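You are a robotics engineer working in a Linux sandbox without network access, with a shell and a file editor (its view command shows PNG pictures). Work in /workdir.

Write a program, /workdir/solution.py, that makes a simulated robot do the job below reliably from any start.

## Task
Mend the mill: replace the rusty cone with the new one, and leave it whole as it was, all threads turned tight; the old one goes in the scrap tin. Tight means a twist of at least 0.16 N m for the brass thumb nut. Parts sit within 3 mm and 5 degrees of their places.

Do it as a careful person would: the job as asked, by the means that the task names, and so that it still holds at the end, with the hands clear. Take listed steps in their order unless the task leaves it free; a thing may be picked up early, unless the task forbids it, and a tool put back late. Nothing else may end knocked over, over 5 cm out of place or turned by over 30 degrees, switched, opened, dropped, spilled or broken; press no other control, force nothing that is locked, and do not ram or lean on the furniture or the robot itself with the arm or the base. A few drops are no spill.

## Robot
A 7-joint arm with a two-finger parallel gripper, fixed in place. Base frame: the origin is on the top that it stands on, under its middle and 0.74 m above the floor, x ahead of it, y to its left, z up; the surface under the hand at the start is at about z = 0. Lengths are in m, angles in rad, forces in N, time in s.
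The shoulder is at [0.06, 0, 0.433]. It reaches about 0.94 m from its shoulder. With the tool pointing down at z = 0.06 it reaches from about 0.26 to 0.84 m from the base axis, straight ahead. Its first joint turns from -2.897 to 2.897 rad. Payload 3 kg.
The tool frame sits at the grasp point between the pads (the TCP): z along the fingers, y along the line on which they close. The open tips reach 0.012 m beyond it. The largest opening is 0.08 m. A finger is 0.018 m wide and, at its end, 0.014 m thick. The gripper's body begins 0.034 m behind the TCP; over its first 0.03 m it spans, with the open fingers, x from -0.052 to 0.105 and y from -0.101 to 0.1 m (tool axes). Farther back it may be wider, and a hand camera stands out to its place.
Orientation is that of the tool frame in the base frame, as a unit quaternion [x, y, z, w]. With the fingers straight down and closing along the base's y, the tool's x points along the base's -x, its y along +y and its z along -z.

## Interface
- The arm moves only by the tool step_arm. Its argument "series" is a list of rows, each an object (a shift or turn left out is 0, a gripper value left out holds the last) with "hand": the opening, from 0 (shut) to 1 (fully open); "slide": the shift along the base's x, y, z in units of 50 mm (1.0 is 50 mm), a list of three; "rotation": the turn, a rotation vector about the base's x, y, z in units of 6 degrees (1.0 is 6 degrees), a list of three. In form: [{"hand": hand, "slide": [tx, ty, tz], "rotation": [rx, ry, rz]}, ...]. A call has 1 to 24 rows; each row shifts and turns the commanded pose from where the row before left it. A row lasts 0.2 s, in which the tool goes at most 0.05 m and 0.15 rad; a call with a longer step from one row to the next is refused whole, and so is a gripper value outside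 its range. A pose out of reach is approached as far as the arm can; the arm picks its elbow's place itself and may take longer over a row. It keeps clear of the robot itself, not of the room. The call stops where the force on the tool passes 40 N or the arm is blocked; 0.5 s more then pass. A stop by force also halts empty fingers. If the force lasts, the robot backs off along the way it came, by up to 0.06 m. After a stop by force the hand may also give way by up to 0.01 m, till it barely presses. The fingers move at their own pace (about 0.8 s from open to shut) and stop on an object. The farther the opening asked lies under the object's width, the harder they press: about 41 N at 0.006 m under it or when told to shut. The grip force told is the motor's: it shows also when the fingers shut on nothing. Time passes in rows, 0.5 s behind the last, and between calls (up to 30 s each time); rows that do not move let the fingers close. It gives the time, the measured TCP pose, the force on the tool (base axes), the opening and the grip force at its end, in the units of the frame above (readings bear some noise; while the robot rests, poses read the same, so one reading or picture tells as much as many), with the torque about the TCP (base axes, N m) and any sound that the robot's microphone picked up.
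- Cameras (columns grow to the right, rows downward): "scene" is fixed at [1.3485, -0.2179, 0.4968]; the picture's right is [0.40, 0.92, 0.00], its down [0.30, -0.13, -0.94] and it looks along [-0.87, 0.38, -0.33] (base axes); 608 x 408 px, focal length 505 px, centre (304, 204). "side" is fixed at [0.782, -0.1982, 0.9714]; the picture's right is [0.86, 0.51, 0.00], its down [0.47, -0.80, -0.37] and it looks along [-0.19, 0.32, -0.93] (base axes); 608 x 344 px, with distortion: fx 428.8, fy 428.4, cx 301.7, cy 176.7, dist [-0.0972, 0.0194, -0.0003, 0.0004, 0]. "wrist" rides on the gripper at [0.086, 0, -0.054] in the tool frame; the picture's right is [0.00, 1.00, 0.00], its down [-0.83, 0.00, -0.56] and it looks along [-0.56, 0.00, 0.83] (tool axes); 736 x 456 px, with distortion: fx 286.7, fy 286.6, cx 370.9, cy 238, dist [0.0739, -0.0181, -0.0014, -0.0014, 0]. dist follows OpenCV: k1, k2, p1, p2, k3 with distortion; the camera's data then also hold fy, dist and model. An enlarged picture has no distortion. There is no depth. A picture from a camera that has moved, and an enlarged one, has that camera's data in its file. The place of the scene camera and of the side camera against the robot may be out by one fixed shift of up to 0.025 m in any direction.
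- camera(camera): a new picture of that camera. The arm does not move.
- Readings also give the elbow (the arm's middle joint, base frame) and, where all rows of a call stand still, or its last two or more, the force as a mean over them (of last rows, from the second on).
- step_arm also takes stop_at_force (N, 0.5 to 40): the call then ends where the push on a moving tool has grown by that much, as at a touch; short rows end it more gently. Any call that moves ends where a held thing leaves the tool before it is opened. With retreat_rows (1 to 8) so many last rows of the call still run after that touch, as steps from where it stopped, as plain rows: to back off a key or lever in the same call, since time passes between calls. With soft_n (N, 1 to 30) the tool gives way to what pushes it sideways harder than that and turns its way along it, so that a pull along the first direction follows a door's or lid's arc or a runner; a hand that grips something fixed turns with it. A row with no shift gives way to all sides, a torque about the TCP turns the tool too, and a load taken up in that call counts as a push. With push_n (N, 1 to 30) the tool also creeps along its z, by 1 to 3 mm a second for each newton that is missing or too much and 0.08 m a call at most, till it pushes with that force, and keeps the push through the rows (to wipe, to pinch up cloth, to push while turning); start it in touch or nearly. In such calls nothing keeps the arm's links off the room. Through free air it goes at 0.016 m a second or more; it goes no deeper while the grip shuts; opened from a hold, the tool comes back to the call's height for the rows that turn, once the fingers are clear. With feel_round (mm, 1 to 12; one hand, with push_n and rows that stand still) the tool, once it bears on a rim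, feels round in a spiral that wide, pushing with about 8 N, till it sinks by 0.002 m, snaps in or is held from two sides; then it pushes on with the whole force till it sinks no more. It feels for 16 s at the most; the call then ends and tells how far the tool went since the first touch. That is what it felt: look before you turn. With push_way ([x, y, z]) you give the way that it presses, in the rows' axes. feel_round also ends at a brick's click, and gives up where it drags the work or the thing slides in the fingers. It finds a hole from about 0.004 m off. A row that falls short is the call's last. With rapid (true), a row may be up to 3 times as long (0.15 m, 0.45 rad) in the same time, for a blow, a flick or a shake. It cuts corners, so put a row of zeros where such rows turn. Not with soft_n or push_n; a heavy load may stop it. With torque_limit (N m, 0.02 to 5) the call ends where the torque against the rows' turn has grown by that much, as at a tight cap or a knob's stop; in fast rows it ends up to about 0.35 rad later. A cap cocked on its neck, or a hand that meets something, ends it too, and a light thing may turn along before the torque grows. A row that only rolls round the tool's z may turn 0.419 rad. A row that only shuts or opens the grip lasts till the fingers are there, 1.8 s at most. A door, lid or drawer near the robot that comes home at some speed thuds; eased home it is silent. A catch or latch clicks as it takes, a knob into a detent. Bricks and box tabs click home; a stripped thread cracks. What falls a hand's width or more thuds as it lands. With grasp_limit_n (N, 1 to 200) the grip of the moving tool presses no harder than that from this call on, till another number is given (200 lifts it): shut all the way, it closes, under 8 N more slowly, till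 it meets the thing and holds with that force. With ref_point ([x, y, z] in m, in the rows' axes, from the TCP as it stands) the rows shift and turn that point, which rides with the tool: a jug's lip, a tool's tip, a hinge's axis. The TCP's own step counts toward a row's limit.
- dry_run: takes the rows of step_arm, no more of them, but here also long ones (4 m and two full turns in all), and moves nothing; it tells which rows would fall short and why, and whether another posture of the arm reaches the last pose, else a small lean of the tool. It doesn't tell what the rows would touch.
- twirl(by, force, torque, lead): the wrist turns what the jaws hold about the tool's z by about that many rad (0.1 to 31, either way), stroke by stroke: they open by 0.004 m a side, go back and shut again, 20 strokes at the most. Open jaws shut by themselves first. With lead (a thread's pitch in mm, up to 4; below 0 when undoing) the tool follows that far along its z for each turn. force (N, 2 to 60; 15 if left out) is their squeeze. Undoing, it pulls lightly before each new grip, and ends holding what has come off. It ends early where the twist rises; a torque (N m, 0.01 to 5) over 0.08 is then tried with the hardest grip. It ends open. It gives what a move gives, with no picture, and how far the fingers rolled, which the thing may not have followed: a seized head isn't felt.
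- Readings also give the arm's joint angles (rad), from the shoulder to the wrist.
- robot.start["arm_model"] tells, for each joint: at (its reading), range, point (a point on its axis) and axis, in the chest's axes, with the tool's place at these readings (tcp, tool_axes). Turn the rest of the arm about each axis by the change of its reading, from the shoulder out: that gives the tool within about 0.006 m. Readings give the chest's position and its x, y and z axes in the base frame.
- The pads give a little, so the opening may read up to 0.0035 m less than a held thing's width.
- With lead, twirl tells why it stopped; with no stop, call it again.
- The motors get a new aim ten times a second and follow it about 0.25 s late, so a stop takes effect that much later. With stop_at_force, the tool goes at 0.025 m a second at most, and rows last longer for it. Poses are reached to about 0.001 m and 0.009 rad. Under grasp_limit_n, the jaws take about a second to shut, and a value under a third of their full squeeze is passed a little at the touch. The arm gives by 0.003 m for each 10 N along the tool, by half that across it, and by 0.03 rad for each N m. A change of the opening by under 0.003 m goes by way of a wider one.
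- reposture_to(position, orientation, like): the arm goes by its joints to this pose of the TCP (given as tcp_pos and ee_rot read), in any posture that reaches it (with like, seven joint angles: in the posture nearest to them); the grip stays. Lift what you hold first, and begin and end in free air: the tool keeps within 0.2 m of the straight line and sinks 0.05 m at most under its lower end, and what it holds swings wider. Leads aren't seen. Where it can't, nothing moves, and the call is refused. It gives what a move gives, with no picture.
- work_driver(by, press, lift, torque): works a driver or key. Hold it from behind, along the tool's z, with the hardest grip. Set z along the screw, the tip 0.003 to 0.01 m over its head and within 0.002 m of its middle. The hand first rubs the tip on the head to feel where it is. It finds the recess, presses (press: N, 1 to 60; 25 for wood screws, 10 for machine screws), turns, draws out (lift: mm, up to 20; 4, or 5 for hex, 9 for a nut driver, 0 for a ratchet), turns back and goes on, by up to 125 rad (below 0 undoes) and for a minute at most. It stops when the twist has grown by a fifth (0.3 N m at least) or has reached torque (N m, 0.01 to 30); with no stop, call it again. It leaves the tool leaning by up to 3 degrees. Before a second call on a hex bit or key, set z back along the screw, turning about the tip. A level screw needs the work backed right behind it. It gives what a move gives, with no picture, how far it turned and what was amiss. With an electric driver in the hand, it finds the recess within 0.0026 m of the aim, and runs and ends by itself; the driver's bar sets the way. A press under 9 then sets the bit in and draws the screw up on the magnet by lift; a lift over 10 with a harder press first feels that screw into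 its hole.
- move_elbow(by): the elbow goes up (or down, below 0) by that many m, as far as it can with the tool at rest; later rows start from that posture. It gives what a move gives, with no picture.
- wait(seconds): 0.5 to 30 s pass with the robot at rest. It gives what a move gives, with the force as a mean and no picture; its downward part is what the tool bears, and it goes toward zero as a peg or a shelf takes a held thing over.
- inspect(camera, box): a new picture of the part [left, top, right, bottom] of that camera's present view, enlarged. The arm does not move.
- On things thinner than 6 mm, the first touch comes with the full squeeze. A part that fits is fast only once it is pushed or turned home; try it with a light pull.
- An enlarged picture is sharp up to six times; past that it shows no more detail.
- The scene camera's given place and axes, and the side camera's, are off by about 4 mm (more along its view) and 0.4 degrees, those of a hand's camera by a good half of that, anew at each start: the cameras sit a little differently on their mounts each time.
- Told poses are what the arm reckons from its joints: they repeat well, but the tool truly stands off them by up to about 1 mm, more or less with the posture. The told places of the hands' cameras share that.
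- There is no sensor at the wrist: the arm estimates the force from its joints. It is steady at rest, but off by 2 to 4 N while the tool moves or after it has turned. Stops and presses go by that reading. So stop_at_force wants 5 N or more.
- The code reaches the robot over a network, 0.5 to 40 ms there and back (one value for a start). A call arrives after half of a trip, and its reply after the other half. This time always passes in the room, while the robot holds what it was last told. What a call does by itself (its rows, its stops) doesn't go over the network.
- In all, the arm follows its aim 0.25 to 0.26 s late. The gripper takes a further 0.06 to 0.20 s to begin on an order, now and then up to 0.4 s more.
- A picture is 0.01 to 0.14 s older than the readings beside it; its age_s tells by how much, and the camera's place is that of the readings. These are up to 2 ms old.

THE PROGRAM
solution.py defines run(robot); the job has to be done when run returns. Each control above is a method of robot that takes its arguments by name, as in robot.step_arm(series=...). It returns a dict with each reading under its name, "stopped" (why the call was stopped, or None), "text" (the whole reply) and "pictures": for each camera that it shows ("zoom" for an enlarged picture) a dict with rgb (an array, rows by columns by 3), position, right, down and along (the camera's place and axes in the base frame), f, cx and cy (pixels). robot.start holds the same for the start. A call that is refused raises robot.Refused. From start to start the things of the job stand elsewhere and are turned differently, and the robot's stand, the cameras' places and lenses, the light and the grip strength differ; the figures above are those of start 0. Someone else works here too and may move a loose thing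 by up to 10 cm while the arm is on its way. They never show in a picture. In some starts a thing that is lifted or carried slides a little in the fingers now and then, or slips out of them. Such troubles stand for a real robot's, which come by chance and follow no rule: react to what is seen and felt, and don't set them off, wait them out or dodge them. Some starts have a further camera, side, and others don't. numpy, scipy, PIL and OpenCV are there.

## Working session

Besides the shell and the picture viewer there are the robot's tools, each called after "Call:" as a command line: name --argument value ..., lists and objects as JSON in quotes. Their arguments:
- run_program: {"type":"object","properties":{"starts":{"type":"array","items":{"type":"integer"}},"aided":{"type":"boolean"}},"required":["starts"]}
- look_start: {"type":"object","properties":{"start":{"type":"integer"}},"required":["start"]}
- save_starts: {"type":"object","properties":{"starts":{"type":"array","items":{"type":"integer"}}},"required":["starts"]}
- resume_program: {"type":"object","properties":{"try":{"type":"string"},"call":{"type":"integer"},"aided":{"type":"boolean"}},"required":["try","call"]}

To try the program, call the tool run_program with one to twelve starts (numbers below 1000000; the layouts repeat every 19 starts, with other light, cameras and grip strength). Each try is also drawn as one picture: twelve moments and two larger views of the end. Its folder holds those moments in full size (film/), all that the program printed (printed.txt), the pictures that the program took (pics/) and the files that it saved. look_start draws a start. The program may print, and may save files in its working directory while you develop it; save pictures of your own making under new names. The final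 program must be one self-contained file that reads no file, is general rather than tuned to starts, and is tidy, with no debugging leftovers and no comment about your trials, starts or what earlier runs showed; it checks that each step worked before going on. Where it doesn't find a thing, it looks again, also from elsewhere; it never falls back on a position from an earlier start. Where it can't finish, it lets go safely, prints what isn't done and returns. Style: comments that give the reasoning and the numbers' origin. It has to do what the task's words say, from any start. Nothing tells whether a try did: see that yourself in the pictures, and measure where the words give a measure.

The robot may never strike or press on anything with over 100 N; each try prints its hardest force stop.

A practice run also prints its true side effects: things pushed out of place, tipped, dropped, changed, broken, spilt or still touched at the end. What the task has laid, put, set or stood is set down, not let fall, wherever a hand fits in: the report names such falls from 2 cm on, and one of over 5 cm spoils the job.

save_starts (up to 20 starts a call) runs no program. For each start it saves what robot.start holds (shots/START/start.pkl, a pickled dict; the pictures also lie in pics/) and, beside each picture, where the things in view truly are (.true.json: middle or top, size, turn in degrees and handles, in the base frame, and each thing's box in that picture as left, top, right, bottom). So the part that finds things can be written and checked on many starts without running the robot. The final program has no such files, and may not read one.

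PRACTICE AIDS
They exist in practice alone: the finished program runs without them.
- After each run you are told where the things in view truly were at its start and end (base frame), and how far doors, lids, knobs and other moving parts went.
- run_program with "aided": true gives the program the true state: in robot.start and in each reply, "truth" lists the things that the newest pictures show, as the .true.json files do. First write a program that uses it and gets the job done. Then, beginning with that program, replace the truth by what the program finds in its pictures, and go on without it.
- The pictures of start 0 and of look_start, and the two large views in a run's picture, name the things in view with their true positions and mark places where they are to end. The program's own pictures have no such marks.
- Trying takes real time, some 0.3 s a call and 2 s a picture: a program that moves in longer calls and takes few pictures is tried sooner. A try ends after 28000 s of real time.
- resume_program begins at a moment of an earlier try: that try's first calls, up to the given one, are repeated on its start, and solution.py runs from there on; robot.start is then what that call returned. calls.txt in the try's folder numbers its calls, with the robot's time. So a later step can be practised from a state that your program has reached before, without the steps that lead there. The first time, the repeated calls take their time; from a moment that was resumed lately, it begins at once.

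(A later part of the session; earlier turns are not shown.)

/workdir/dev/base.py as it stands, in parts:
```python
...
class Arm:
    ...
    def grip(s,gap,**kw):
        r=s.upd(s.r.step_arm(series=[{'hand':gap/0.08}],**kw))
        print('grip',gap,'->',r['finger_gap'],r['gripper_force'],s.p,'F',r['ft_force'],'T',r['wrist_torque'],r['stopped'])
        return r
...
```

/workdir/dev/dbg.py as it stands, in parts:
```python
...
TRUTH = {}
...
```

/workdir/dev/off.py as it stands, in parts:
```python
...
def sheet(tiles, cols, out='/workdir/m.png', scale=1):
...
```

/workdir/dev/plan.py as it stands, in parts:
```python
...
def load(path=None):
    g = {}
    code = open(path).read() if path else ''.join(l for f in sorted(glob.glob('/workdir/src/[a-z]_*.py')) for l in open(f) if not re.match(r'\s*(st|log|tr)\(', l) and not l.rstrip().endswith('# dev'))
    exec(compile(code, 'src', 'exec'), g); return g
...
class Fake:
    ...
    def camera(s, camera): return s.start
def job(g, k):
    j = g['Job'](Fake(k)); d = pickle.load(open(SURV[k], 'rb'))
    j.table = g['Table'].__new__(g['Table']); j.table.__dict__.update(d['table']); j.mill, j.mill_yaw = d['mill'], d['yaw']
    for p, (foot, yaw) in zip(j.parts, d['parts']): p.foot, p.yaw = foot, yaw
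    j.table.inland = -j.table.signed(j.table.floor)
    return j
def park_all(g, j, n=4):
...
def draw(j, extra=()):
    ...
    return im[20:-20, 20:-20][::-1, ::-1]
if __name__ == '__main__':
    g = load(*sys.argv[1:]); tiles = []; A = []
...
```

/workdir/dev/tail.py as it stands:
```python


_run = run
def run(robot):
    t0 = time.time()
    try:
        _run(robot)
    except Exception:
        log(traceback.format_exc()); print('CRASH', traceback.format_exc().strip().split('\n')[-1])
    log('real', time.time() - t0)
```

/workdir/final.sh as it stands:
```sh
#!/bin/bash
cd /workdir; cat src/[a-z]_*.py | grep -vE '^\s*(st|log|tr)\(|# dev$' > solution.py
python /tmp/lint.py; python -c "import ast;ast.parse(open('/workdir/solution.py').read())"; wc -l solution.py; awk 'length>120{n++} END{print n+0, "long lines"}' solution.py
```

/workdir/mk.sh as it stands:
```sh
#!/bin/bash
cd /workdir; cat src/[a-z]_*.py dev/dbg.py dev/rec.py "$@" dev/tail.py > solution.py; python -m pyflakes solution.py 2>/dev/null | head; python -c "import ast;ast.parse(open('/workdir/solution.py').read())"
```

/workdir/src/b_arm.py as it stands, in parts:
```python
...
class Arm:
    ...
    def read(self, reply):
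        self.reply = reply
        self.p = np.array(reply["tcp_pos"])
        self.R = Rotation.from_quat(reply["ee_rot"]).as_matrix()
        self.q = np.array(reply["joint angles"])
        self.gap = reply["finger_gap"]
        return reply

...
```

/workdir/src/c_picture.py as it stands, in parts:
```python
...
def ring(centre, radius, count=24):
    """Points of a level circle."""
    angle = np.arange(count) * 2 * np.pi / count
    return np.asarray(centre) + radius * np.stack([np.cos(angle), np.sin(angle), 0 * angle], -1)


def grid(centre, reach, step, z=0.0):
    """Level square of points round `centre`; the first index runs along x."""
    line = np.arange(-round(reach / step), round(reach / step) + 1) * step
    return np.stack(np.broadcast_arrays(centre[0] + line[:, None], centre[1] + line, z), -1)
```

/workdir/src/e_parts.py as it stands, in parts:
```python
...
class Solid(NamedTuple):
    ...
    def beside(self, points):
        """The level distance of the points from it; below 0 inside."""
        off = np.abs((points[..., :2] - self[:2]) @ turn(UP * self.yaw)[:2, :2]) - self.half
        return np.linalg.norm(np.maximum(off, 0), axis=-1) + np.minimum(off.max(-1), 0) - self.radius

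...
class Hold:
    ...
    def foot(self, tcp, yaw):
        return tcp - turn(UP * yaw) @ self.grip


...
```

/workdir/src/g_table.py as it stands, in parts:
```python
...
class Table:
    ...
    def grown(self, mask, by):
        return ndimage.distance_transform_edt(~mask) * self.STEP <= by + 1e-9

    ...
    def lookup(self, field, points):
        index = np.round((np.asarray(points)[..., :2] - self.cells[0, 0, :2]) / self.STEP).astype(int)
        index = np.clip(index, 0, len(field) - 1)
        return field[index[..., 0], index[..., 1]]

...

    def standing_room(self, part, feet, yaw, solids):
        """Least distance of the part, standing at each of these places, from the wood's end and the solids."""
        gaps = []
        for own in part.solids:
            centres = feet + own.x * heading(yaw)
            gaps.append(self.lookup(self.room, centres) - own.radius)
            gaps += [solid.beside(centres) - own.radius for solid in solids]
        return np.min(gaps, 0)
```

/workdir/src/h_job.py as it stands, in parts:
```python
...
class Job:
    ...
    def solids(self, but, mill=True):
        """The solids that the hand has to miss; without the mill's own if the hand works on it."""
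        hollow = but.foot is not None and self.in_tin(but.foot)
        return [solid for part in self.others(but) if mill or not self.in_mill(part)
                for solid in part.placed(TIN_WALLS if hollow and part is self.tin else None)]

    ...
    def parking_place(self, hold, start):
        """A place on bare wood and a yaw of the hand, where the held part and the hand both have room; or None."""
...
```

Call:
run_program --starts '[5313,5314,5315,5316,5317,5318,5319,6401,6404,6407,6410,6413]'

```text
start 5313: the program ran to its end; ended at 672 s after 383 calls; force stops 0; side effects: none; picture: runs/063_start5313/film.png
truly, at the start (base frame, m): new cone middle [0.498, 0.441, 0.045], turned -77.0 degrees; brass hopper middle [0.445, 0.262, 0.117], turned 45.0 degrees; hopper lid middle [0.445, 0.262, 0.146], turned 45.0 degrees; mill crank middle [0.47, 0.287, 0.176], turned 45.0 degrees; brass thumb nut middle [0.445, 0.262, 0.182], turned 45.0 degrees; scrap top [0.651, 0.377, 0.004], turned 155.0 degrees
truly, at the end (base frame, m): new cone middle [0.445, 0.262, 0.128], turned -45.0 degrees; brass hopper middle [0.445, 0.262, 0.117], turned 46.0 degrees; hopper lid middle [0.445, 0.261, 0.146], turned 45.0 degrees; mill crank middle [0.47, 0.286, 0.176], turned 45.0 degrees; brass thumb nut middle [0.445, 0.262, 0.182], turned -105.0 degrees; rusty cone middle [0.65, 0.376, 0.049], turned -161.0 degrees; scrap top [0.651, 0.377, 0.004], turned 155.0 degrees; poppy mill leaflet middle [0.288, 0.483, 0.133], turned 52.0 degrees; scrap tin middle [0.651, 0.377, 0.015], turned 155.0 degrees
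The mill is mended, its nut is tight, and the rusty cone is in the tin.

start 5314: the program ran to its end; ended at 548 s after 277 calls; force stops 0; side effects: pm hopper on the floor; picture: runs/063_start5314/film.png
truly, at the start (base frame, m): new cone middle [0.347, 0.303, 0.045], turned 107.0 degrees; brass hopper middle [0.198, 0.368, 0.117], turned 45.0 degrees; hopper lid middle [0.198, 0.368, 0.146], turned 45.0 degrees; mill crank middle [0.223, 0.393, 0.176], turned 45.0 degrees; brass thumb nut middle [0.198, 0.368, 0.182], turned 45.0 degrees; scrap top [0.334, 0.502, 0.004], turned 45.0 degrees; poppy mill leaflet middle [0.11, 0.568, 0.133], turned 38.0 degrees; scrap tin middle [0.334, 0.502, 0.015], turned 45.0 degrees
truly, at the end (base frame, m): new cone middle [0.347, 0.303, 0.045], turned 107.0 degrees; brass hopper middle [0.663, -0.256, -0.716], turned 115.0 degrees; hopper lid middle [0.528, 0.458, 0.012], turned 45.0 degrees; mill crank middle [0.432, 0.402, 0.019], turned 75.0 degrees; brass thumb nut middle [0.468, 0.533, 0.008], turned 23.0 degrees; rusty cone middle [0.198, 0.368, 0.128], turned 45.0 degrees; scrap top [0.334, 0.502, 0.004], turned 45.0 degrees; scrap tin middle [0.334, 0.502, 0.015], turned 45.0 degrees
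the hopper slipped out of the fingers
looking for the hopper
Stopped: the hopper was not found in a pose in which it can be taken. Not done: taking off the nut, the crank, the lid and the hopper; putting the rusty cone in the tin; fitting the new cone, the hopper, the lid and the crank; screwing the nut on; tightening the nut.

start 5315: the program ran to its end; ended at 656 s after 374 calls; force stops 0; side effects: none; picture: runs/063_start5315/film.png
truly, at the start (base frame, m): new cone middle [0.386, 0.532, 0.045], turned 54.0 degrees; brass hopper middle [0.304, 0.403, 0.117], turned 45.0 degrees; hopper lid middle [0.304, 0.403, 0.146], turned 45.0 degrees; mill crank middle [0.329, 0.428, 0.176], turned 45.0 degrees; brass thumb nut middle [0.304, 0.403, 0.182], turned 45.0 degrees; scrap top [0.502, 0.625, 0.004], turned -63.0 degrees
truly, at the end (base frame, m): new cone middle [0.304, 0.403, 0.128], turned 45.0 degrees; brass hopper middle [0.304, 0.403, 0.117], turned 46.0 degrees; hopper lid middle [0.304, 0.403, 0.146], turned 45.0 degrees; mill crank middle [0.329, 0.428, 0.176], turned 45.0 degrees; brass thumb nut middle [0.304, 0.403, 0.182], turned -134.0 degrees; rusty cone middle [0.504, 0.624, 0.049], turned -20.0 degrees; scrap top [0.502, 0.625, 0.004], turned -63.0 degrees; poppy mill leaflet middle [0.094, 0.626, 0.133], turned 49.0 degrees
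The mill is mended, its nut is tight, and the rusty cone is in the tin.

start 5316: the program ran to its end; ended at 729 s after 419 calls; force stops 0; side effects: none; picture: runs/063_start5316/film.png
truly, at the start (base frame, m): new cone middle [0.512, 0.266, 0.045], turned 125.0 degrees; brass hopper middle [0.375, 0.332, 0.117], turned 45.0 degrees; hopper lid middle [0.375, 0.332, 0.146], turned 45.0 degrees; mill crank middle [0.399, 0.357, 0.176], turned 45.0 degrees; brass thumb nut middle [0.375, 0.332, 0.182], turned 45.0 degrees; scrap top [0.547, 0.458, 0.004], turned -23.0 degrees
truly, at the end (base frame, m): new cone middle [0.375, 0.333, 0.128], turned 135.0 degrees; brass hopper middle [0.374, 0.332, 0.117], turned 47.0 degrees; hopper lid middle [0.375, 0.332, 0.146], turned 45.0 degrees; mill crank middle [0.399, 0.357, 0.176], turned 45.0 degrees; brass thumb nut middle [0.375, 0.332, 0.182], turned 102.0 degrees; rusty cone middle [0.546, 0.457, 0.049], turned -150.0 degrees; scrap top [0.547, 0.458, 0.004], turned -23.0 degrees; poppy mill leaflet middle [0.1, 0.448, 0.133], turned 29.0 degrees; scrap tin middle [0.547, 0.458, 0.015], turned -23.0 degrees
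the new cone slipped out of the fingers
looking for the new cone
The mill is mended, its nut is tight, and the rusty cone is in the tin.

start 5317: the program ran to its end; ended at 670 s after 379 calls; force stops 0; side effects: none; picture: runs/063_start5317/film.png
truly, at the start (base frame, m): new cone middle [0.428, 0.548, 0.045], turned -124.0 degrees; brass hopper middle [0.375, 0.332, 0.117], turned 45.0 degrees; hopper lid middle [0.375, 0.332, 0.146], turned 45.0 degrees; mill crank middle [0.399, 0.357, 0.176], turned 45.0 degrees; brass thumb nut middle [0.375, 0.332, 0.182], turned 45.0 degrees; scrap top [0.551, 0.499, 0.004], turned -45.0 degrees
truly, at the end (base frame, m): new cone middle [0.375, 0.333, 0.128], turned -135.0 degrees; brass hopper middle [0.374, 0.332, 0.117], turned 45.0 degrees; hopper lid middle [0.375, 0.333, 0.146], turned 45.0 degrees; mill crank middle [0.399, 0.358, 0.176], turned 45.0 degrees; brass thumb nut middle [0.375, 0.332, 0.182], turned 105.0 degrees; rusty cone middle [0.552, 0.499, 0.049], turned -149.0 degrees; scrap top [0.551, 0.499, 0.004], turned -45.0 degrees; poppy mill leaflet middle [0.252, 0.628, 0.133], turned 56.0 degrees; scrap tin middle [0.551, 0.499, 0.015], turned -45.0 degrees
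The mill is mended, its nut is tight, and the rusty cone is in the tin.

start 5318: the program ran to its end; ended at 802 s after 445 calls; force stops 0; side effects: none; picture: runs/063_start5318/film.png
truly, at the start (base frame, m): new cone middle [0.495, 0.493, 0.045], turned -76.0 degrees; brass hopper middle [0.339, 0.438, 0.117], turned 45.0 degrees; hopper lid middle [0.339, 0.438, 0.146], turned 45.0 degrees; mill crank middle [0.364, 0.463, 0.176], turned 45.0 degrees; brass thumb nut middle [0.339, 0.438, 0.182], turned 45.0 degrees; scrap top [0.521, 0.719, 0.004], turned 49.0 degrees; poppy mill leaflet middle [0.149, 0.593, 0.133], turned 44.0 degrees
truly, at the end (base frame, m): new cone middle [0.339, 0.438, 0.128], turned -45.0 degrees; brass hopper middle [0.339, 0.439, 0.117], turned -158.0 degrees; hopper lid middle [0.339, 0.439, 0.146], turned 45.0 degrees; mill crank middle [0.364, 0.463, 0.176], turned 45.0 degrees; brass thumb nut middle [0.339, 0.438, 0.182], turned 106.0 degrees; rusty cone middle [0.51, 0.697, 0.049], turned -77.0 degrees; scrap top [0.521, 0.719, 0.004], turned 49.0 degrees; poppy mill leaflet middle [0.149, 0.593, 0.133], turned 44.0 degrees
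looking for the hopper
looking for the hopper
The mill is mended, its nut is tight, and the rusty cone is in the tin.

start 5319: the program ran to its end; ended at 727 s after 412 calls; force stops 0; side effects: none; picture: runs/063_start5319/film.png
truly, at the start (base frame, m): new cone middle [0.318, 0.576, 0.045], turned -136.0 degrees; brass hopper middle [0.269, 0.438, 0.117], turned 45.0 degrees; hopper lid middle [0.269, 0.438, 0.146], turned 45.0 degrees; mill crank middle [0.293, 0.463, 0.176], turned 45.0 degrees; brass thumb nut middle [0.269, 0.438, 0.182], turned 45.0 degrees; scrap top [0.48, 0.582, 0.004], turned 36.0 degrees
truly, at the end (base frame, m): new cone middle [0.269, 0.438, 0.128], turned -135.0 degrees; brass hopper middle [0.269, 0.438, 0.117], turned 46.0 degrees; hopper lid middle [0.269, 0.439, 0.146], turned 45.0 degrees; mill crank middle [0.293, 0.463, 0.176], turned 45.0 degrees; brass thumb nut middle [0.269, 0.438, 0.182], turned -135.0 degrees; rusty cone middle [0.48, 0.582, 0.049], turned -103.0 degrees; scrap top [0.48, 0.582, 0.004], turned 36.0 degrees; poppy mill leaflet middle [0.148, 0.626, 0.133], turned 52.0 degrees; scrap tin middle [0.48, 0.582, 0.015], turned 36.0 degrees
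The mill is mended, its nut is tight, and the rusty cone is in the tin.

start 6401: the program ran to its end; ended at 1005 s after 567 calls; force stops 0; side effects: none; picture: runs/063_start6401/film.png
truly, at the start (base frame, m): new cone middle [0.495, 0.493, 0.045], turned -76.0 degrees; brass hopper middle [0.339, 0.438, 0.117], turned 45.0 degrees; hopper lid middle [0.339, 0.438, 0.146], turned 45.0 degrees; mill crank middle [0.364, 0.463, 0.176], turned 45.0 degrees; brass thumb nut middle [0.339, 0.438, 0.182], turned 45.0 degrees; scrap top [0.521, 0.719, 0.004], turned 49.0 degrees
truly, at the end (base frame, m): new cone middle [0.34, 0.438, 0.128], turned -45.0 degrees; brass hopper middle [0.339, 0.438, 0.117], turned 47.0 degrees; hopper lid middle [0.34, 0.439, 0.146], turned 46.0 degrees; mill crank middle [0.364, 0.463, 0.176], turned 45.0 degrees; brass thumb nut middle [0.339, 0.438, 0.182], turned -141.0 degrees; rusty cone middle [0.51, 0.696, 0.049], turned -78.0 degrees; scrap top [0.521, 0.719, 0.004], turned 49.0 degrees; poppy mill leaflet middle [0.149, 0.593, 0.133], turned 44.0 degrees
the rusty cone slipped out of the fingers
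looking for the rusty cone
the rusty cone slipped out of the fingers
looking for the rusty cone
the new cone slipped out of the fingers
looking for the new cone
the lid slipped out of the fingers
looking for the lid
looking for the nut
the nut slipped out of the fingers
looking for the nut
The mill is mended, its nut is tight, and the rusty cone is in the tin.

start 6404: the program ran to its end; ended at 669 s after 390 calls; force stops 0; side effects: none; picture: runs/063_start6404/film.png
truly, at the start (base frame, m): new cone middle [0.686, 0.104, 0.045], turned 143.0 degrees; brass hopper middle [0.5, 0.12, 0.117], turned 0.0 degrees; hopper lid middle [0.5, 0.12, 0.146], turned 0.0 degrees; mill crank middle [0.535, 0.12, 0.176], turned 0.0 degrees; brass thumb nut middle [0.5, 0.12, 0.182], turned 0.0 degrees; scrap top [0.748, 0.241, 0.004], turned 4.0 degrees; poppy mill leaflet middle [0.383, 0.38, 0.133], turned 8.0 degrees
truly, at the end (base frame, m): new cone middle [0.5, 0.12, 0.128], turned 90.0 degrees; brass hopper middle [0.5, 0.12, 0.117], turned 0.0 degrees; hopper lid middle [0.5, 0.12, 0.146], turned 0.0 degrees; mill crank middle [0.535, 0.12, 0.176], turned 0.0 degrees; brass thumb nut middle [0.5, 0.12, 0.182], turned -180.0 degrees; rusty cone middle [0.747, 0.239, 0.049], turned -63.0 degrees; scrap top [0.748, 0.241, 0.004], turned 4.0 degrees; poppy mill leaflet middle [0.383, 0.38, 0.133], turned 8.0 degrees; scrap tin middle [0.748, 0.241, 0.015], turned 4.0 degrees
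The mill is mended, its nut is tight, and the rusty cone is in the tin.

start 6407: the program ran to its end; ended at 668 s after 397 calls; force stops 0; side effects: none; picture: runs/063_start6407/film.png
truly, at the start (base frame, m): new cone middle [0.759, 0.1, 0.045], turned -29.0 degrees; brass hopper middle [0.55, 0.12, 0.117], turned 0.0 degrees; hopper lid middle [0.55, 0.12, 0.146], turned 0.0 degrees; mill crank middle [0.585, 0.12, 0.176], turned 0.0 degrees; brass thumb nut middle [0.55, 0.12, 0.182], turned 0.0 degrees; scrap top [0.804, -0.015, 0.004], turned -9.0 degrees; poppy mill leaflet middle [0.525, 0.379, 0.133], turned -13.0 degrees
truly, at the end (base frame, m): new cone middle [0.55, 0.12, 0.128], turned 0.0 degrees; brass hopper middle [0.55, 0.12, 0.117], turned 0.0 degrees; hopper lid middle [0.55, 0.12, 0.146], turned 0.0 degrees; mill crank middle [0.585, 0.12, 0.176], turned 0.0 degrees; brass thumb nut middle [0.55, 0.12, 0.182], turned -179.0 degrees; rusty cone middle [0.805, -0.017, 0.049], turned -76.0 degrees; scrap top [0.804, -0.015, 0.004], turned -9.0 degrees; poppy mill leaflet middle [0.525, 0.379, 0.133], turned -13.0 degrees; scrap tin middle [0.804, -0.015, 0.015], turned -9.0 degrees
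looking for the tin
The mill is mended, its nut is tight, and the rusty cone is in the tin.

start 6410: the program ran to its end; ended at 731 s after 398 calls; force stops 0; side effects: none; picture: runs/063_start6410/film.png
truly, at the start (base frame, m): new cone middle [0.155, 0.497, 0.045], turned -72.0 degrees; brass hopper middle [0.233, 0.403, 0.117], turned 45.0 degrees; hopper lid middle [0.233, 0.403, 0.146], turned 45.0 degrees; mill crank middle [0.258, 0.428, 0.176], turned 45.0 degrees; brass thumb nut middle [0.233, 0.403, 0.182], turned 45.0 degrees; scrap top [0.367, 0.623, 0.004], turned 176.0 degrees; poppy mill leaflet middle [0.064, 0.68, 0.133], turned 48.0 degrees
truly, at the end (base frame, m): new cone middle [0.233, 0.403, 0.128], turned -45.0 degrees; brass hopper middle [0.234, 0.403, 0.117], turned 43.0 degrees; hopper lid middle [0.233, 0.403, 0.146], turned 45.0 degrees; mill crank middle [0.258, 0.428, 0.176], turned 45.0 degrees; brass thumb nut middle [0.233, 0.403, 0.182], turned -135.0 degrees; rusty cone middle [0.367, 0.622, 0.049], turned -130.0 degrees; scrap top [0.367, 0.623, 0.004], turned 176.0 degrees; poppy mill leaflet middle [0.064, 0.68, 0.133], turned 48.0 degrees; scrap tin middle [0.367, 0.623, 0.015], turned 176.0 degrees
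The mill is mended, its nut is tight, and the rusty cone is in the tin.

start 6413: the program ran to its end; ended at 553 s after 276 calls; force stops 0; side effects: pm hopper on the floor; picture: runs/063_start6413/film.png
truly, at the start (base frame, m): new cone middle [0.431, -0.2, 0.045], turned -54.0 degrees; brass hopper middle [0.332, -0.233, 0.117], turned -45.0 degrees; hopper lid middle [0.332, -0.233, 0.146], turned -45.0 degrees; mill crank middle [0.357, -0.258, 0.176], turned -45.0 degrees; brass thumb nut middle [0.332, -0.233, 0.182], turned -45.0 degrees; scrap top [0.47, -0.395, 0.004], turned 133.0 degrees; poppy mill leaflet middle [0.594, -0.127, 0.133], turned -53.0 degrees
truly, at the end (base frame, m): new cone middle [0.431, -0.2, 0.045], turned -54.0 degrees; brass hopper middle [0.683, -0.051, -0.716], turned -36.0 degrees; hopper lid middle [0.407, -0.534, 0.012], turned -45.0 degrees; mill crank middle [0.297, -0.453, 0.019], turned -45.0 degrees; brass thumb nut middle [0.528, -0.519, 0.008], turned 157.0 degrees; rusty cone middle [0.332, -0.233, 0.128], turned -45.0 degrees; scrap top [0.47, -0.395, 0.004], turned 133.0 degrees; poppy mill leaflet middle [0.594, -0.127, 0.133], turned -53.0 degrees; scrap tin middle [0.47, -0.395, 0.015], turned 133.0 degrees
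the hopper slipped out of the fingers
looking for the hopper
Stopped: the hopper was not found in a pose in which it can be taken. Not done: taking off the nut, the crank, the lid and the hopper; putting the rusty cone in the tin; fitting the new cone, the hopper, the lid and the crank; screwing the nut on; tightening the nut.
```

```bash
cd /workdir && for s in 5314 6413; do echo == $s; awk '$1>=135 && $1<=175 {printf "%s:%.1f:%s ", $1,$2,substr($4,1,3)}' runs/063_start$s/calls.txt; echo; done
cat > dev/e29.py <<'E'

def _run0(robot):
    r = robot.start
    print('tcp', r['tcp_pos'], 'gap', r['finger_gap'], 'stopped', r['stopped'], 'clock', r['clock'])
    for k in range(4):
        TRUTH.pop('brass hopper', None); robot.camera(camera='scene')
        if 'brass hopper' not in TRUTH: robot.camera(camera='wrist')
        t = TRUTH.get('brass hopper'); print(t and (t['centre'], t['tilt']), end=' ')
        robot.wait(seconds=0.5)
E
./mk.sh dev/e29.py
```

```text
== 5314
135:230.0:ste 136:231.4:ste 137:232.3:ste 138:235.7:ste 139:238.4:ste 140:240.9:ste 141:242.0:ste 142:243.3:ste 143:246.2:ste 144:246.9:ste 145:247.6:ste 146:248.5:ste 147:251.0:ste 148:253.3:ste 149:254.2:ste 150:256.7:ste 151:257.8:ste 152:259.5:ste 153:259.5:ins 154:261.8:ste 155:261.8:ins 156:264.1:ste 157:264.1:ins 158:265.8:rep 159:266.5:ste 160:279.2:ste 161:280.5:ste 162:282.3:rep 163:283.0:ste 164:283.7:ste 165:285.4:ste 166:285.4:ins 167:287.7:ste 168:287.7:ins 169:290.1:ste 170:290.1:ins 171:290.8:ste 172:292.7:ste 173:294.3:rep 174:295.0:ste 175:295.0:ins 
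== 6413
135:229.3:ste 136:231.0:ste 137:233.3:ste 138:238.2:ste 139:239.7:ste 140:240.6:ste 141:244.0:ste 142:246.6:ste 143:247.7:ste 144:249.0:ste 145:251.9:ste 146:252.7:ste 147:253.4:ste 148:254.3:ste 149:257.3:ste 150:259.2:ste 151:260.4:ste 152:261.4:ste 153:262.3:ste 154:265.0:ste 155:266.2:ste 156:267.9:ste 157:267.9:ins 158:270.3:ste 159:270.3:ins 160:272.7:ste 161:272.7:ins 162:274.7:rep 163:275.4:ste 164:289.0:ste 165:291.5:ste 166:292.7:ste 167:294.4:ste 168:294.4:ins 169:296.8:ste 170:296.8:ins 171:299.2:ste 172:299.2:ins 173:312.9:ste 174:317.5:ste 175:318.6:ste 
```

Call:
resume_program --try "063_start5314" --call 148 --aided true

```text
start 5314: the program ran to its end; ended at 257 s after 9 calls; force stops 0; side effects: pm hopper on the floor; picture: runs/064_start5314/film.png
truly, at the start (base frame, m): new cone middle [0.347, 0.303, 0.045], turned 107.0 degrees; brass hopper middle [0.198, 0.368, 0.117], turned 45.0 degrees; hopper lid middle [0.198, 0.368, 0.146], turned 45.0 degrees; mill crank middle [0.223, 0.393, 0.176], turned 45.0 degrees; brass thumb nut middle [0.198, 0.368, 0.182], turned 45.0 degrees; scrap top [0.334, 0.502, 0.004], turned 45.0 degrees; poppy mill leaflet middle [0.11, 0.568, 0.133], turned 38.0 degrees; scrap tin middle [0.334, 0.502, 0.015], turned 45.0 degrees
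truly, at the end (base frame, m): new cone middle [0.347, 0.303, 0.045], turned 107.0 degrees; brass hopper middle [0.663, -0.256, -0.716], turned 115.0 degrees; hopper lid middle [0.528, 0.458, 0.012], turned 45.0 degrees; mill crank middle [0.432, 0.402, 0.019], turned 75.0 degrees; brass thumb nut middle [0.468, 0.533, 0.008], turned 23.0 degrees; rusty cone middle [0.198, 0.368, 0.128], turned 45.0 degrees; scrap top [0.334, 0.502, 0.004], turned 45.0 degrees; scrap tin middle [0.334, 0.502, 0.015], turned 45.0 degrees
tcp [0.2592, 0.1598, 0.2517] gap 0.0 stopped stopped in row 7: the held thing left the tool; the commanded pose is now the measured one clock 253.3
([0.663, -0.248, -0.712], 7) ([0.663, -0.256, -0.716], 0) ([0.663, -0.256, -0.716], 0) ([0.663, -0.256, -0.716], 0)
```

Call:
resume_program --try "063_start6413" --call 152 --aided true

```text
start 6413: the program ran to its end; ended at 266 s after 8 calls; force stops 0; side effects: pm hopper on the floor; picture: runs/065_start6413/film.png
truly, at the start (base frame, m): new cone middle [0.431, -0.2, 0.045], turned -54.0 degrees; brass hopper middle [0.332, -0.233, 0.117], turned -45.0 degrees; hopper lid middle [0.332, -0.233, 0.146], turned -45.0 degrees; mill crank middle [0.357, -0.258, 0.176], turned -45.0 degrees; brass thumb nut middle [0.332, -0.233, 0.182], turned -45.0 degrees; scrap top [0.47, -0.395, 0.004], turned 133.0 degrees; poppy mill leaflet middle [0.594, -0.127, 0.133], turned -53.0 degrees
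truly, at the end (base frame, m): new cone middle [0.431, -0.2, 0.045], turned -54.0 degrees; brass hopper middle [0.684, -0.051, -0.716], turned -39.0 degrees; hopper lid middle [0.407, -0.534, 0.012], turned -45.0 degrees; mill crank middle [0.297, -0.453, 0.019], turned -45.0 degrees; brass thumb nut middle [0.528, -0.519, 0.008], turned 157.0 degrees; rusty cone middle [0.332, -0.233, 0.128], turned -45.0 degrees; scrap top [0.47, -0.395, 0.004], turned 133.0 degrees; scrap tin middle [0.47, -0.395, 0.015], turned 133.0 degrees
tcp [0.1241, -0.2953, 0.2158] gap 0.0161 stopped None clock 261.4
([0.013, -0.189, 0.037], 66) ([0.023, -0.379, -0.657], 137) ([0.691, -0.035, -0.7], 53) ([0.684, -0.051, -0.716], 0)
```

```bash
cd /workdir && ./final.sh | tail -2 && cmp solution.py bak/final3.py && echo restored && grep -n "def parking_place" -A 52 src/h_job.py && grep -n "def take_apart" -A 8 src/h_job.py && grep -n "inland" src/*.py
```

```text
1810 solution.py
0 long lines
restored
492:    def parking_place(self, hold, start):
493-        """A place on bare wood and a yaw of the hand, where the held part and the hand both have room; or None."""
494-        part, table, solids, ranked = hold.part, self.table, self.solids(hold.part), []
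495-        if self.in_mill(self.rusty):        # it will stand in the tin by the time the part is picked up again
496-            solids.append(Solid(*self.tin.foot[:2], 0.015, TIN_FLOOR + self.rusty.height))
497-        feet = grid(self.mill, 0.34, 0.015).reshape(-1, 3)
498-        feet = feet[table.lookup(table.room, feet) > 0.02]
499-        feet = feet[table.lookup(table.air, np.linspace(feet, self.mill, 12)).min(0) > 0.04]
500-        # Merits are in metres of room for the hand. Near the mill is best, but a part that slips must not roll off
501-        # the table (only the crank can't roll), nor fall onto other things on its way: a cone topples at a nudge.
502-        merit = 0.1 * np.minimum(table.lookup(table.room, feet), 0.08) - 0.09 * np.linalg.norm(feet - self.mill, axis=1)
503-        merit += (0.03 if part is self.crank else 0.2) * np.minimum(table.lookup(table.inland, feet), 0.2)
504-        for other in self.others(part):
505-            if not self.in_mill(other):
506-                passes = np.linalg.norm(np.linspace(feet, self.mill, 12) - at(other.foot, 0), axis=-1).min(0)
507-                merit += (0.07 if other in (self.new, self.tin) else 0.03) * np.minimum(passes, 0.18)
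508-        for way in start + wrap(np.arange(12) * deg(30)):
509-            tcps = hold.tcp(feet, way)
510-            room = np.min([table.clearance(*hand_balls(places, way, hold.lean, hold.opening + 0.01), solids)
511-                           for places in (tcps, tcps - BACK * hand_axes(way, hold.lean)[:, 2])], 0)
512-            room = np.minimum(room, table.standing_room(part, feet, way + hold.twist, solids) - 0.005)
513-            # The joints are at ease with the wrist (0.2 m behind the TCP) 0.42 to 0.7 m from the shoulder's axis.
514-            wrists = tcps - 0.2 * hand_axes(way, hold.lean)[:, 2] - self.kin.shoulder
515-            strain = np.maximum(np.abs(np.linalg.norm(wrists[:, :2], axis=1) - 0.56) - 0.14, 0)
516-            yaws = self.wound(way, feet.T)
517-            # The less the hand turns, the less the load is swung about.
518-            scores, room = merit - 0.2 * strain - 0.008 * np.abs(yaws - start), np.minimum(room, 0.025)
519-            fits = (room > 0.008) & (strain < 0.08) & (np.abs(self.kin.bearing(feet.T) - yaws - ROLLS[1]) < STROKE / 2)
520-            ranked += [(scores[i] + room[i], room[i], i, yaws[i]) for i in np.flatnonzero(fits)]
521-        # The forearm and the joints are slow to judge, and can only lower a score: so take the best first.
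522-        best, place, usual = -np.inf, None, Hold(part, part.grip.lean)
523-        for score, room, i, yaw in sorted(ranked, reverse=True)[:600]:
524-            if score <= best:
525-                break
526-            left, ease = self.judge(hold, feet[i], yaw, solids)
527-            score -= max(room - left, 0) + 0.04 * max(0.4 - ease, 0)
528-            if score > best and left > 0.008 and ease > 0.2:
529-                again = self.way_to_grip(usual, feet[i], yaw + hold.twist, solids)      # it is picked up there again
530-                if again is not None and self.judge(usual, feet[i], again, solids)[0] > 0.008:
531-                    best, place = score, (feet[i], yaw)
532-        return place
533-
534-    def park(self, wish=None):
535-        """Stand the held part on the table, with the hand's yaw near to what it is or to the one wished for."""
536-        # If it bears too high at a second place as well, nothing is in the way, but it hangs askew in the fingers.
537-        for early in (0.005, 0.04, 0.04):
538-            place = self.parking_place(self.hold, self.arm.yaw if wish is None else wish)
539-            if not place:
540-                break
541-            if self.set_down(*place, early):
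542-                return True
543-            self.table.block(place[0])
544-        raise Trouble("there is no room to set down the %s" % self.hold.part.name)
764:    def take_apart(self):
765-        """Feel how high the tight nut sits, undo it, and stand it and the three parts under it on the table."""
766-        self.tight = self.height_of(self.nut)
767-        self.unscrew(self.tight)
768-        for part in (self.nut, self.crank, self.lid, self.hopper):
769-            self.carry(part, self.park)
770-
771-    def steps(self):
772-        return [("finding the mill, the tin and the new cone", self.survey),
src/g_table.py:38:    room, inland: the distance from the end of the bare wood, and from the floor.
src/g_table.py:65:        self.inland = -self.signed(self.floor)
src/h_job.py:503:        merit += (0.03 if part is self.crank else 0.2) * np.minimum(table.lookup(table.inland, feet), 0.2)
```

```bash
cd /workdir && python3 - <<'E'
p='src/g_table.py'
s=open(p).read()
old='''    def standing_room(self, part, feet, yaw, solids):
'''
new='''    def peril(self, feet, solids, shoulder):
        """The share of the straight rolls from each of these places that end on the floor or out of the arm's reach.

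        A hopper on its side rolls round a circle 0.2 m across and a bounce adds to that, so rolls are up to 0.3 m long.
        """
        # The arm can take things from 0.24 to 0.82 m off its shoulder's axis. The map rounds off the floor's ends.
        lost = np.abs(np.linalg.norm((self.cells - shoulder)[..., :2], axis=-1) - 0.53) > 0.29
        lost |= self.grown(self.floor, 0.15) & ~self.top
        walls = np.any([(self.air < 0) & ~lost] + [solid.beside(self.cells) < 0.02 for solid in solids], 0)
        rolls = feet[:, None] + np.linspace(0, ring(np.zeros(3), 0.3), 16)[:, None]
        stopped = np.maximum.accumulate(self.lookup(walls, rolls))
        return np.maximum.accumulate(self.lookup(lost, rolls) & ~stopped).mean((0, 2))

'''+old
assert s.count(old)==1; open(p,'w').write(s.replace(old,new))
E
cat > dev/pk.py <<'E'
from plan import *
from multiprocessing import Pool
code = ''.join(l for f in sorted(glob.glob('/workdir/src/[a-z]_*.py')) for l in open(f) if not re.match(r'\s*(st|log|tr)\(', l) and not l.rstrip().endswith('# dev'))
INL = "merit += (0.03 if part is self.crank else 0.2) * np.minimum(table.lookup(table.inland, feet), 0.2)"
def PER(h, l, n, c): return (INL, "merit -= dict(hopper=%g, lid=%g, nut=%g, crank=%g).get(part.name, 0.2) * table.peril(feet, solids, self.kin.shoulder)" % (h, l, n, c))
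STR = ("- 0.56) - 0.14, 0)", "- 0.53) - 0.17, 0)")
BOOK = ("        feet = grid(self.mill, 0.34, 0.015)", "        solids += getattr(self, 'kept', []) if part is not self.hopper else []\n        feet = grid(self.mill, 0.34, 0.015)")
V = {'now': [], 'P': [PER(0.5, 0.25, 0.15, 0.05), BOOK], 'PS': [PER(0.5, 0.25, 0.15, 0.05), STR, BOOK], 'PSnobook': [PER(0.5, 0.25, 0.15, 0.05), STR]}
def var(name):
    c = code
    for a, b in V[name]:
        assert a in c; c = c.replace(a, b)
    g = {}; exec(compile(c, 'src', 'exec'), g); tiles = []; A = []; R = []
    for k in range(19):
        j = job(g, k)
        if BOOK in V[name]:
            place = j.parking_place(g['Hold'](j.hopper, j.hopper.grip.lean), j.mill_yaw)
            j.kept = [g['Solid'](*place[0][:2], 0.07, 0.047)]
        A.append(park_all(g, j)); tiles.append(draw(j))
        R.append([j.table.peril(p.foot[None], j.solids(p), j.kin.shoulder)[0] for p in j.parts[:4]])
    sheet(tiles, 7, '/tmp/pk_%s.png' % name); R = np.array(R)
    A = np.array([[x or (np.nan,) * 3 for x in o] for o in A])
    return '\n'.join('%s %s peril%% %s mean %.1f dist %.2f room %s' % (name, n, np.round(R[:, i] * 100).astype(int), 100 * R[:, i].mean(), A[:, i, 1].mean(), np.round(np.sort(A[:, i, 2])[:4] * 1000)) for i, n in enumerate(('nut', 'crank', 'lid', 'hopper')) if n != 'crank')
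if __name__ == '__main__':
    with Pool(2) as P: print('\n'.join(P.map(var, list(V), chunksize=1)))
E
cd dev && time OMP_NUM_THREADS=1 OPENBLAS_NUM_THREADS=1 python3 pk.py
```

```text
now nut peril% [ 8 19  7 20  8 27  0  6 21  6 18 15 10  8  8 14 17  3 12] mean 12.0 dist 0.18 room [13. 13. 14. 17.]
now lid peril% [ 4 24  1  4 20 18  1  5  2 22 20 26 17 31  5 31 21  8 28] mean 15.3 dist 0.23 room [ 8.  9. 14. 15.]
now hopper peril% [22 31 31 28 21  1 27 31 43 21 43  1 22 46 30 30 29 24 23] mean 26.5 dist 0.18 room [15. 16. 20. 23.]
P nut peril% [ 7  1  0 16  9 17  1 20 22  7 20  1  9  2  7 19  8  7 22] mean 10.1 dist 0.18 room [13. 13. 15. 17.]
P lid peril% [ 2 16 10 25 23 18  2  1 15 18 15 24 29 22 16 14 34 14 22] mean 16.7 dist 0.22 room [ 8.  9. 12. 13.]
P hopper peril% [11  1  2  1  0  1  0  1  1 10 15  0 13 12  4  5 17  5 11] mean 5.8 dist 0.17 room [ 8. 12. 12. 14.]
PS nut peril% [ 7  0  9 16  9 17  1 10 22  7 20 18  9  2 11 19 24  7 12] mean 11.5 dist 0.18 room [13. 14. 16. 17.]
PS lid peril% [ 3 24  0 25 23 20  2 17 15 18 15 24 30 22 16 14 42 12 29] mean 18.4 dist 0.23 room [ 8. 11. 12. 13.]
PS hopper peril% [11  1  2  1  0  2  0  0  1 11 15  0 12 12  4  5 18  5 12] mean 5.9 dist 0.17 room [ 8. 12. 14. 14.]
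PSnobook nut peril% [ 5 20  9 21  9 17  0 10 10  9 24 18 11  7 11 19 16  7 14] mean 12.5 dist 0.18 room [17. 18. 19. 22.]
PSnobook lid peril% [ 3 14  0  1 20 20  0 17  0 18 18 24 17 10  5 14 19  6 20] mean 11.9 dist 0.19 room [ 9.  9. 12. 12.]
PSnobook hopper peril% [10  1  2  6  0  2  1  0 17 11 23  0 18 34 15  5 18 12 14] mean 10.0 dist 0.18 room [11. 11. 12. 14.]
real	3m15.557s
user	6m23.653s
sys	0m1.151s
```

```bash
cd /workdir && cmp solution.py bak/final3.py && echo same && ls && wc -l src/*.py && cat final.sh
```

```text
same
__pycache__
bak
dev
final.sh
m.png
m_scene0.png
m_scene1.png
m_wrist0.png
m_wrist1.png
meas.py
mk.sh
mont.py
ortho.py
pics
runs
shots
show_truth.py
solution.py
src
start0
    77 src/a_head.py
   211 src/b_arm.py
    67 src/c_picture.py
   248 src/d_fit.py
   189 src/e_parts.py
   113 src/f_eyes.py
   132 src/g_table.py
   803 src/h_job.py
  1840 total
#!/bin/bash
cd /workdir; cat src/[a-z]_*.py | grep -vE '^\s*(st|log|tr)\(|# dev$' > solution.py
python /tmp/lint.py; python -c "import ast;ast.parse(open('/workdir/solution.py').read())"; wc -l solution.py; awk 'length>120{n++} END{print n+0, "long lines"}' solution.py
```

```bash
cd /workdir && cat src/g_table.py
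```

```text
# ---------------------------------------------------------------------------------------------
# The table: where it is bare, and where the hand has room
# ---------------------------------------------------------------------------------------------

TALL = 0.28         # what isn't table or a known part counts as being as tall as the leaflet

# The hand as balls (x, y, z, radius) in the tool frame: palm, box, camera with its bracket, wrist.
HAND = np.array([(0, y, z, 0.022) for y in np.linspace(-0.08, 0.08, 7) for z in (-0.055, -0.09)]
                + [(-0.04, 0, -0.066, 0.022), (0.094, 0, -0.071, 0.022), (0.06, 0, -0.1, 0.02),
                   (0, 0, -0.15, 0.06), (0, 0, -0.22, 0.07)])


def hand_balls(tcps, yaw, lean, opening):
    """Middles and radii of the balls that make up the hand and its fingers, for each place of the TCP."""
    fingers = [(0, side * (opening / 2 + y), z, 0.011)
               for side in (-1, 1) for y, z in ((0.005, 0.002), (0.016, -0.022))]
    balls = np.vstack([HAND, fingers])
    return np.asarray(tcps)[..., None, :] + balls[:, :3] @ hand_axes(yaw, lean).T, balls[:, 3]


def headroom(height, lean):
    """How far the hand's body keeps off the table, beyond 4 mm, with the TCP at that height."""
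    return np.min(height + HAND[:, :3] @ hand_axes(0, lean)[2] - HAND[:, 3]) - 0.004


def tint(rgb):
    """Red against blue and against green. The terms in green undo the camera's paling of bright things."""
    log, green = np.log(rgb + 8), rgb[..., 1] - 200
    return np.stack([log[..., 0] - log[..., 2] + 0.0027 * green, log[..., 0] - log[..., 1] + 0.001 * green], -1)


class Table:
    """Maps of the table round the mill, in cells of STEP out to REACH.

    bare: wood with nothing on it.  top: the table with what stands on it.  floor: beyond the table's edge.
    room, inland: the distance from the end of the bare wood, and from the floor.
    air: the distance from anything that may stand in the hand's way.
    """
    STEP, REACH = 0.005, 0.55

    def __init__(self, mill, pictures):
        """Map the bare wood round the mill from pictures in which the mill itself is blanked."""
        self.mill, self.cells = mill, grid(mill, self.REACH, self.STEP)
        self.distance = np.linalg.norm(self.cells - mill, axis=-1)
        wood, red, seen = 0, 0, 0
        for picture in pictures:
            rgb = picture.sample(self.cells, 1.0)
            shown = np.isfinite(rgb[..., 0])
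            # Most of what lies round the mill is table. Paper and tin are colder than it, the floor is redder.
            off = tint(rgb) - np.median(tint(rgb[shown & (self.distance < 0.22)]), axis=0)
            # In a patch of sun red is clipped, and only green against blue tells.
            sunlit = (rgb[..., 0] > 250) & (np.abs(off[..., 0] - off[..., 1]) < 0.03)
            wood = wood + (np.all((off > [-0.07, -0.04]) & (off < [0.11, 0.055]), -1) | sunlit)
            red, seen = red + np.all(off > [-0.07, 0.055], -1), seen + shown
        most = np.maximum(0.6 * seen, 1)
        # The mill's plate reaches out to 0.11 m. Close the specks of grain and glare, then keep only the wood that
        # hangs together with it: the leaflet's print has scraps of the same colour.
        self.bare = self.closed((wood >= most) | (self.distance < 0.112), 0.005) & (self.distance < self.REACH - 0.01)
        labels = ndimage.label(self.shrunk(self.bare, 0.02))[0]
        self.bare &= self.grown(labels == labels[len(labels) // 2, len(labels) // 2], 0.025)
        self.floor = self.grown(self.shrunk(self.closed(red >= most, 0.025) & (self.distance < 0.5), 0.08), 0.08)
        self.top = self.grown(self.closed(self.bare, 0.11), 0.015)      # closes over the tin, which is 0.17 m across
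        self.inland = -self.signed(self.floor)
        self.update([])

    def grown(self, mask, by):
        return ndimage.distance_transform_edt(~mask) * self.STEP <= by + 1e-9

    def shrunk(self, mask, by):
        return ~self.grown(~mask, by)

    def closed(self, mask, by):
        return self.shrunk(self.grown(mask, by), by)

    def signed(self, mask):
        """The distance of each cell from the mask's border; below 0 outside."""
        return (ndimage.distance_transform_edt(mask) - ndimage.distance_transform_edt(~mask)) * self.STEP

    def update(self, parts):
        """These parts are known by name from now on, so they are taken out of the map."""
        for solid in [solid for part in parts for solid in part.placed()]:
            self.bare |= (solid.beside(self.cells) < 0.022) & self.top
        self.room = self.signed(self.bare)
        self.air = self.signed(self.closed(self.bare | self.floor, 0.025))      # knots and shadows are flat

    def block(self, place):
        """Something unknown is in the way here."""
        self.bare &= np.linalg.norm(self.cells - at(place, 0), axis=-1) > 0.04
        self.update([])

    def lookup(self, field, points):
        index = np.round((np.asarray(points)[..., :2] - self.cells[0, 0, :2]) / self.STEP).astype(int)
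        index = np.clip(index, 0, len(field) - 1)
        return field[index[..., 0], index[..., 1]]

    def clearance(self, centres, radius, solids, slope=0.0):
        """Least distance of a set of balls from the solids and from all that isn't table.

        With a `slope`, the latter leans back so much per metre of height, from a foot that the map's blur widens.
        """
        beside = self.lookup(self.air, centres) + slope * (centres[..., 2] + 0.025)
        gaps = np.hypot(np.maximum(beside, 0), np.maximum(centres[..., 2] - TALL, 0))
        gaps = np.where(gaps > 0, gaps, beside)
        for solid in solids:
            beside, above = solid.beside(centres), centres[..., 2] - solid.top
            outside = np.hypot(np.maximum(beside, 0), np.maximum(above, 0))
            gaps = np.minimum(gaps, outside + np.minimum(np.maximum(beside, above), 0))
        return (gaps - radius).min(-1)

    def peril(self, feet, solids, shoulder):
        """The share of the straight rolls from each of these places that end on the floor or out of the arm's reach.

        A hopper on its side rolls round a circle 0.2 m across and a bounce adds to that, so rolls are up to 0.3 m long.
        """
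        # The arm can take things from 0.24 to 0.82 m off its shoulder's axis. The map rounds off the floor's ends.
        lost = np.abs(np.linalg.norm((self.cells - shoulder)[..., :2], axis=-1) - 0.53) > 0.29
        lost |= self.grown(self.floor, 0.15) & ~self.top
        walls = np.any([(self.air < 0) & ~lost] + [solid.beside(self.cells) < 0.02 for solid in solids], 0)
        rolls = feet[:, None] + np.linspace(0, ring(np.zeros(3), 0.3), 16)[:, None]
        stopped = np.maximum.accumulate(self.lookup(walls, rolls))
        return np.maximum.accumulate(self.lookup(lost, rolls) & ~stopped).mean((0, 2))

    def standing_room(self, part, feet, yaw, solids):
        """Least distance of the part, standing at each of these places, from the wood's end and the solids."""
        gaps = []
        for own in part.solids:
            centres = feet + own.x * heading(yaw)
            gaps.append(self.lookup(self.room, centres) - own.radius)
            gaps += [solid.beside(centres) - own.radius for solid in solids]
        return np.min(gaps, 0)
```

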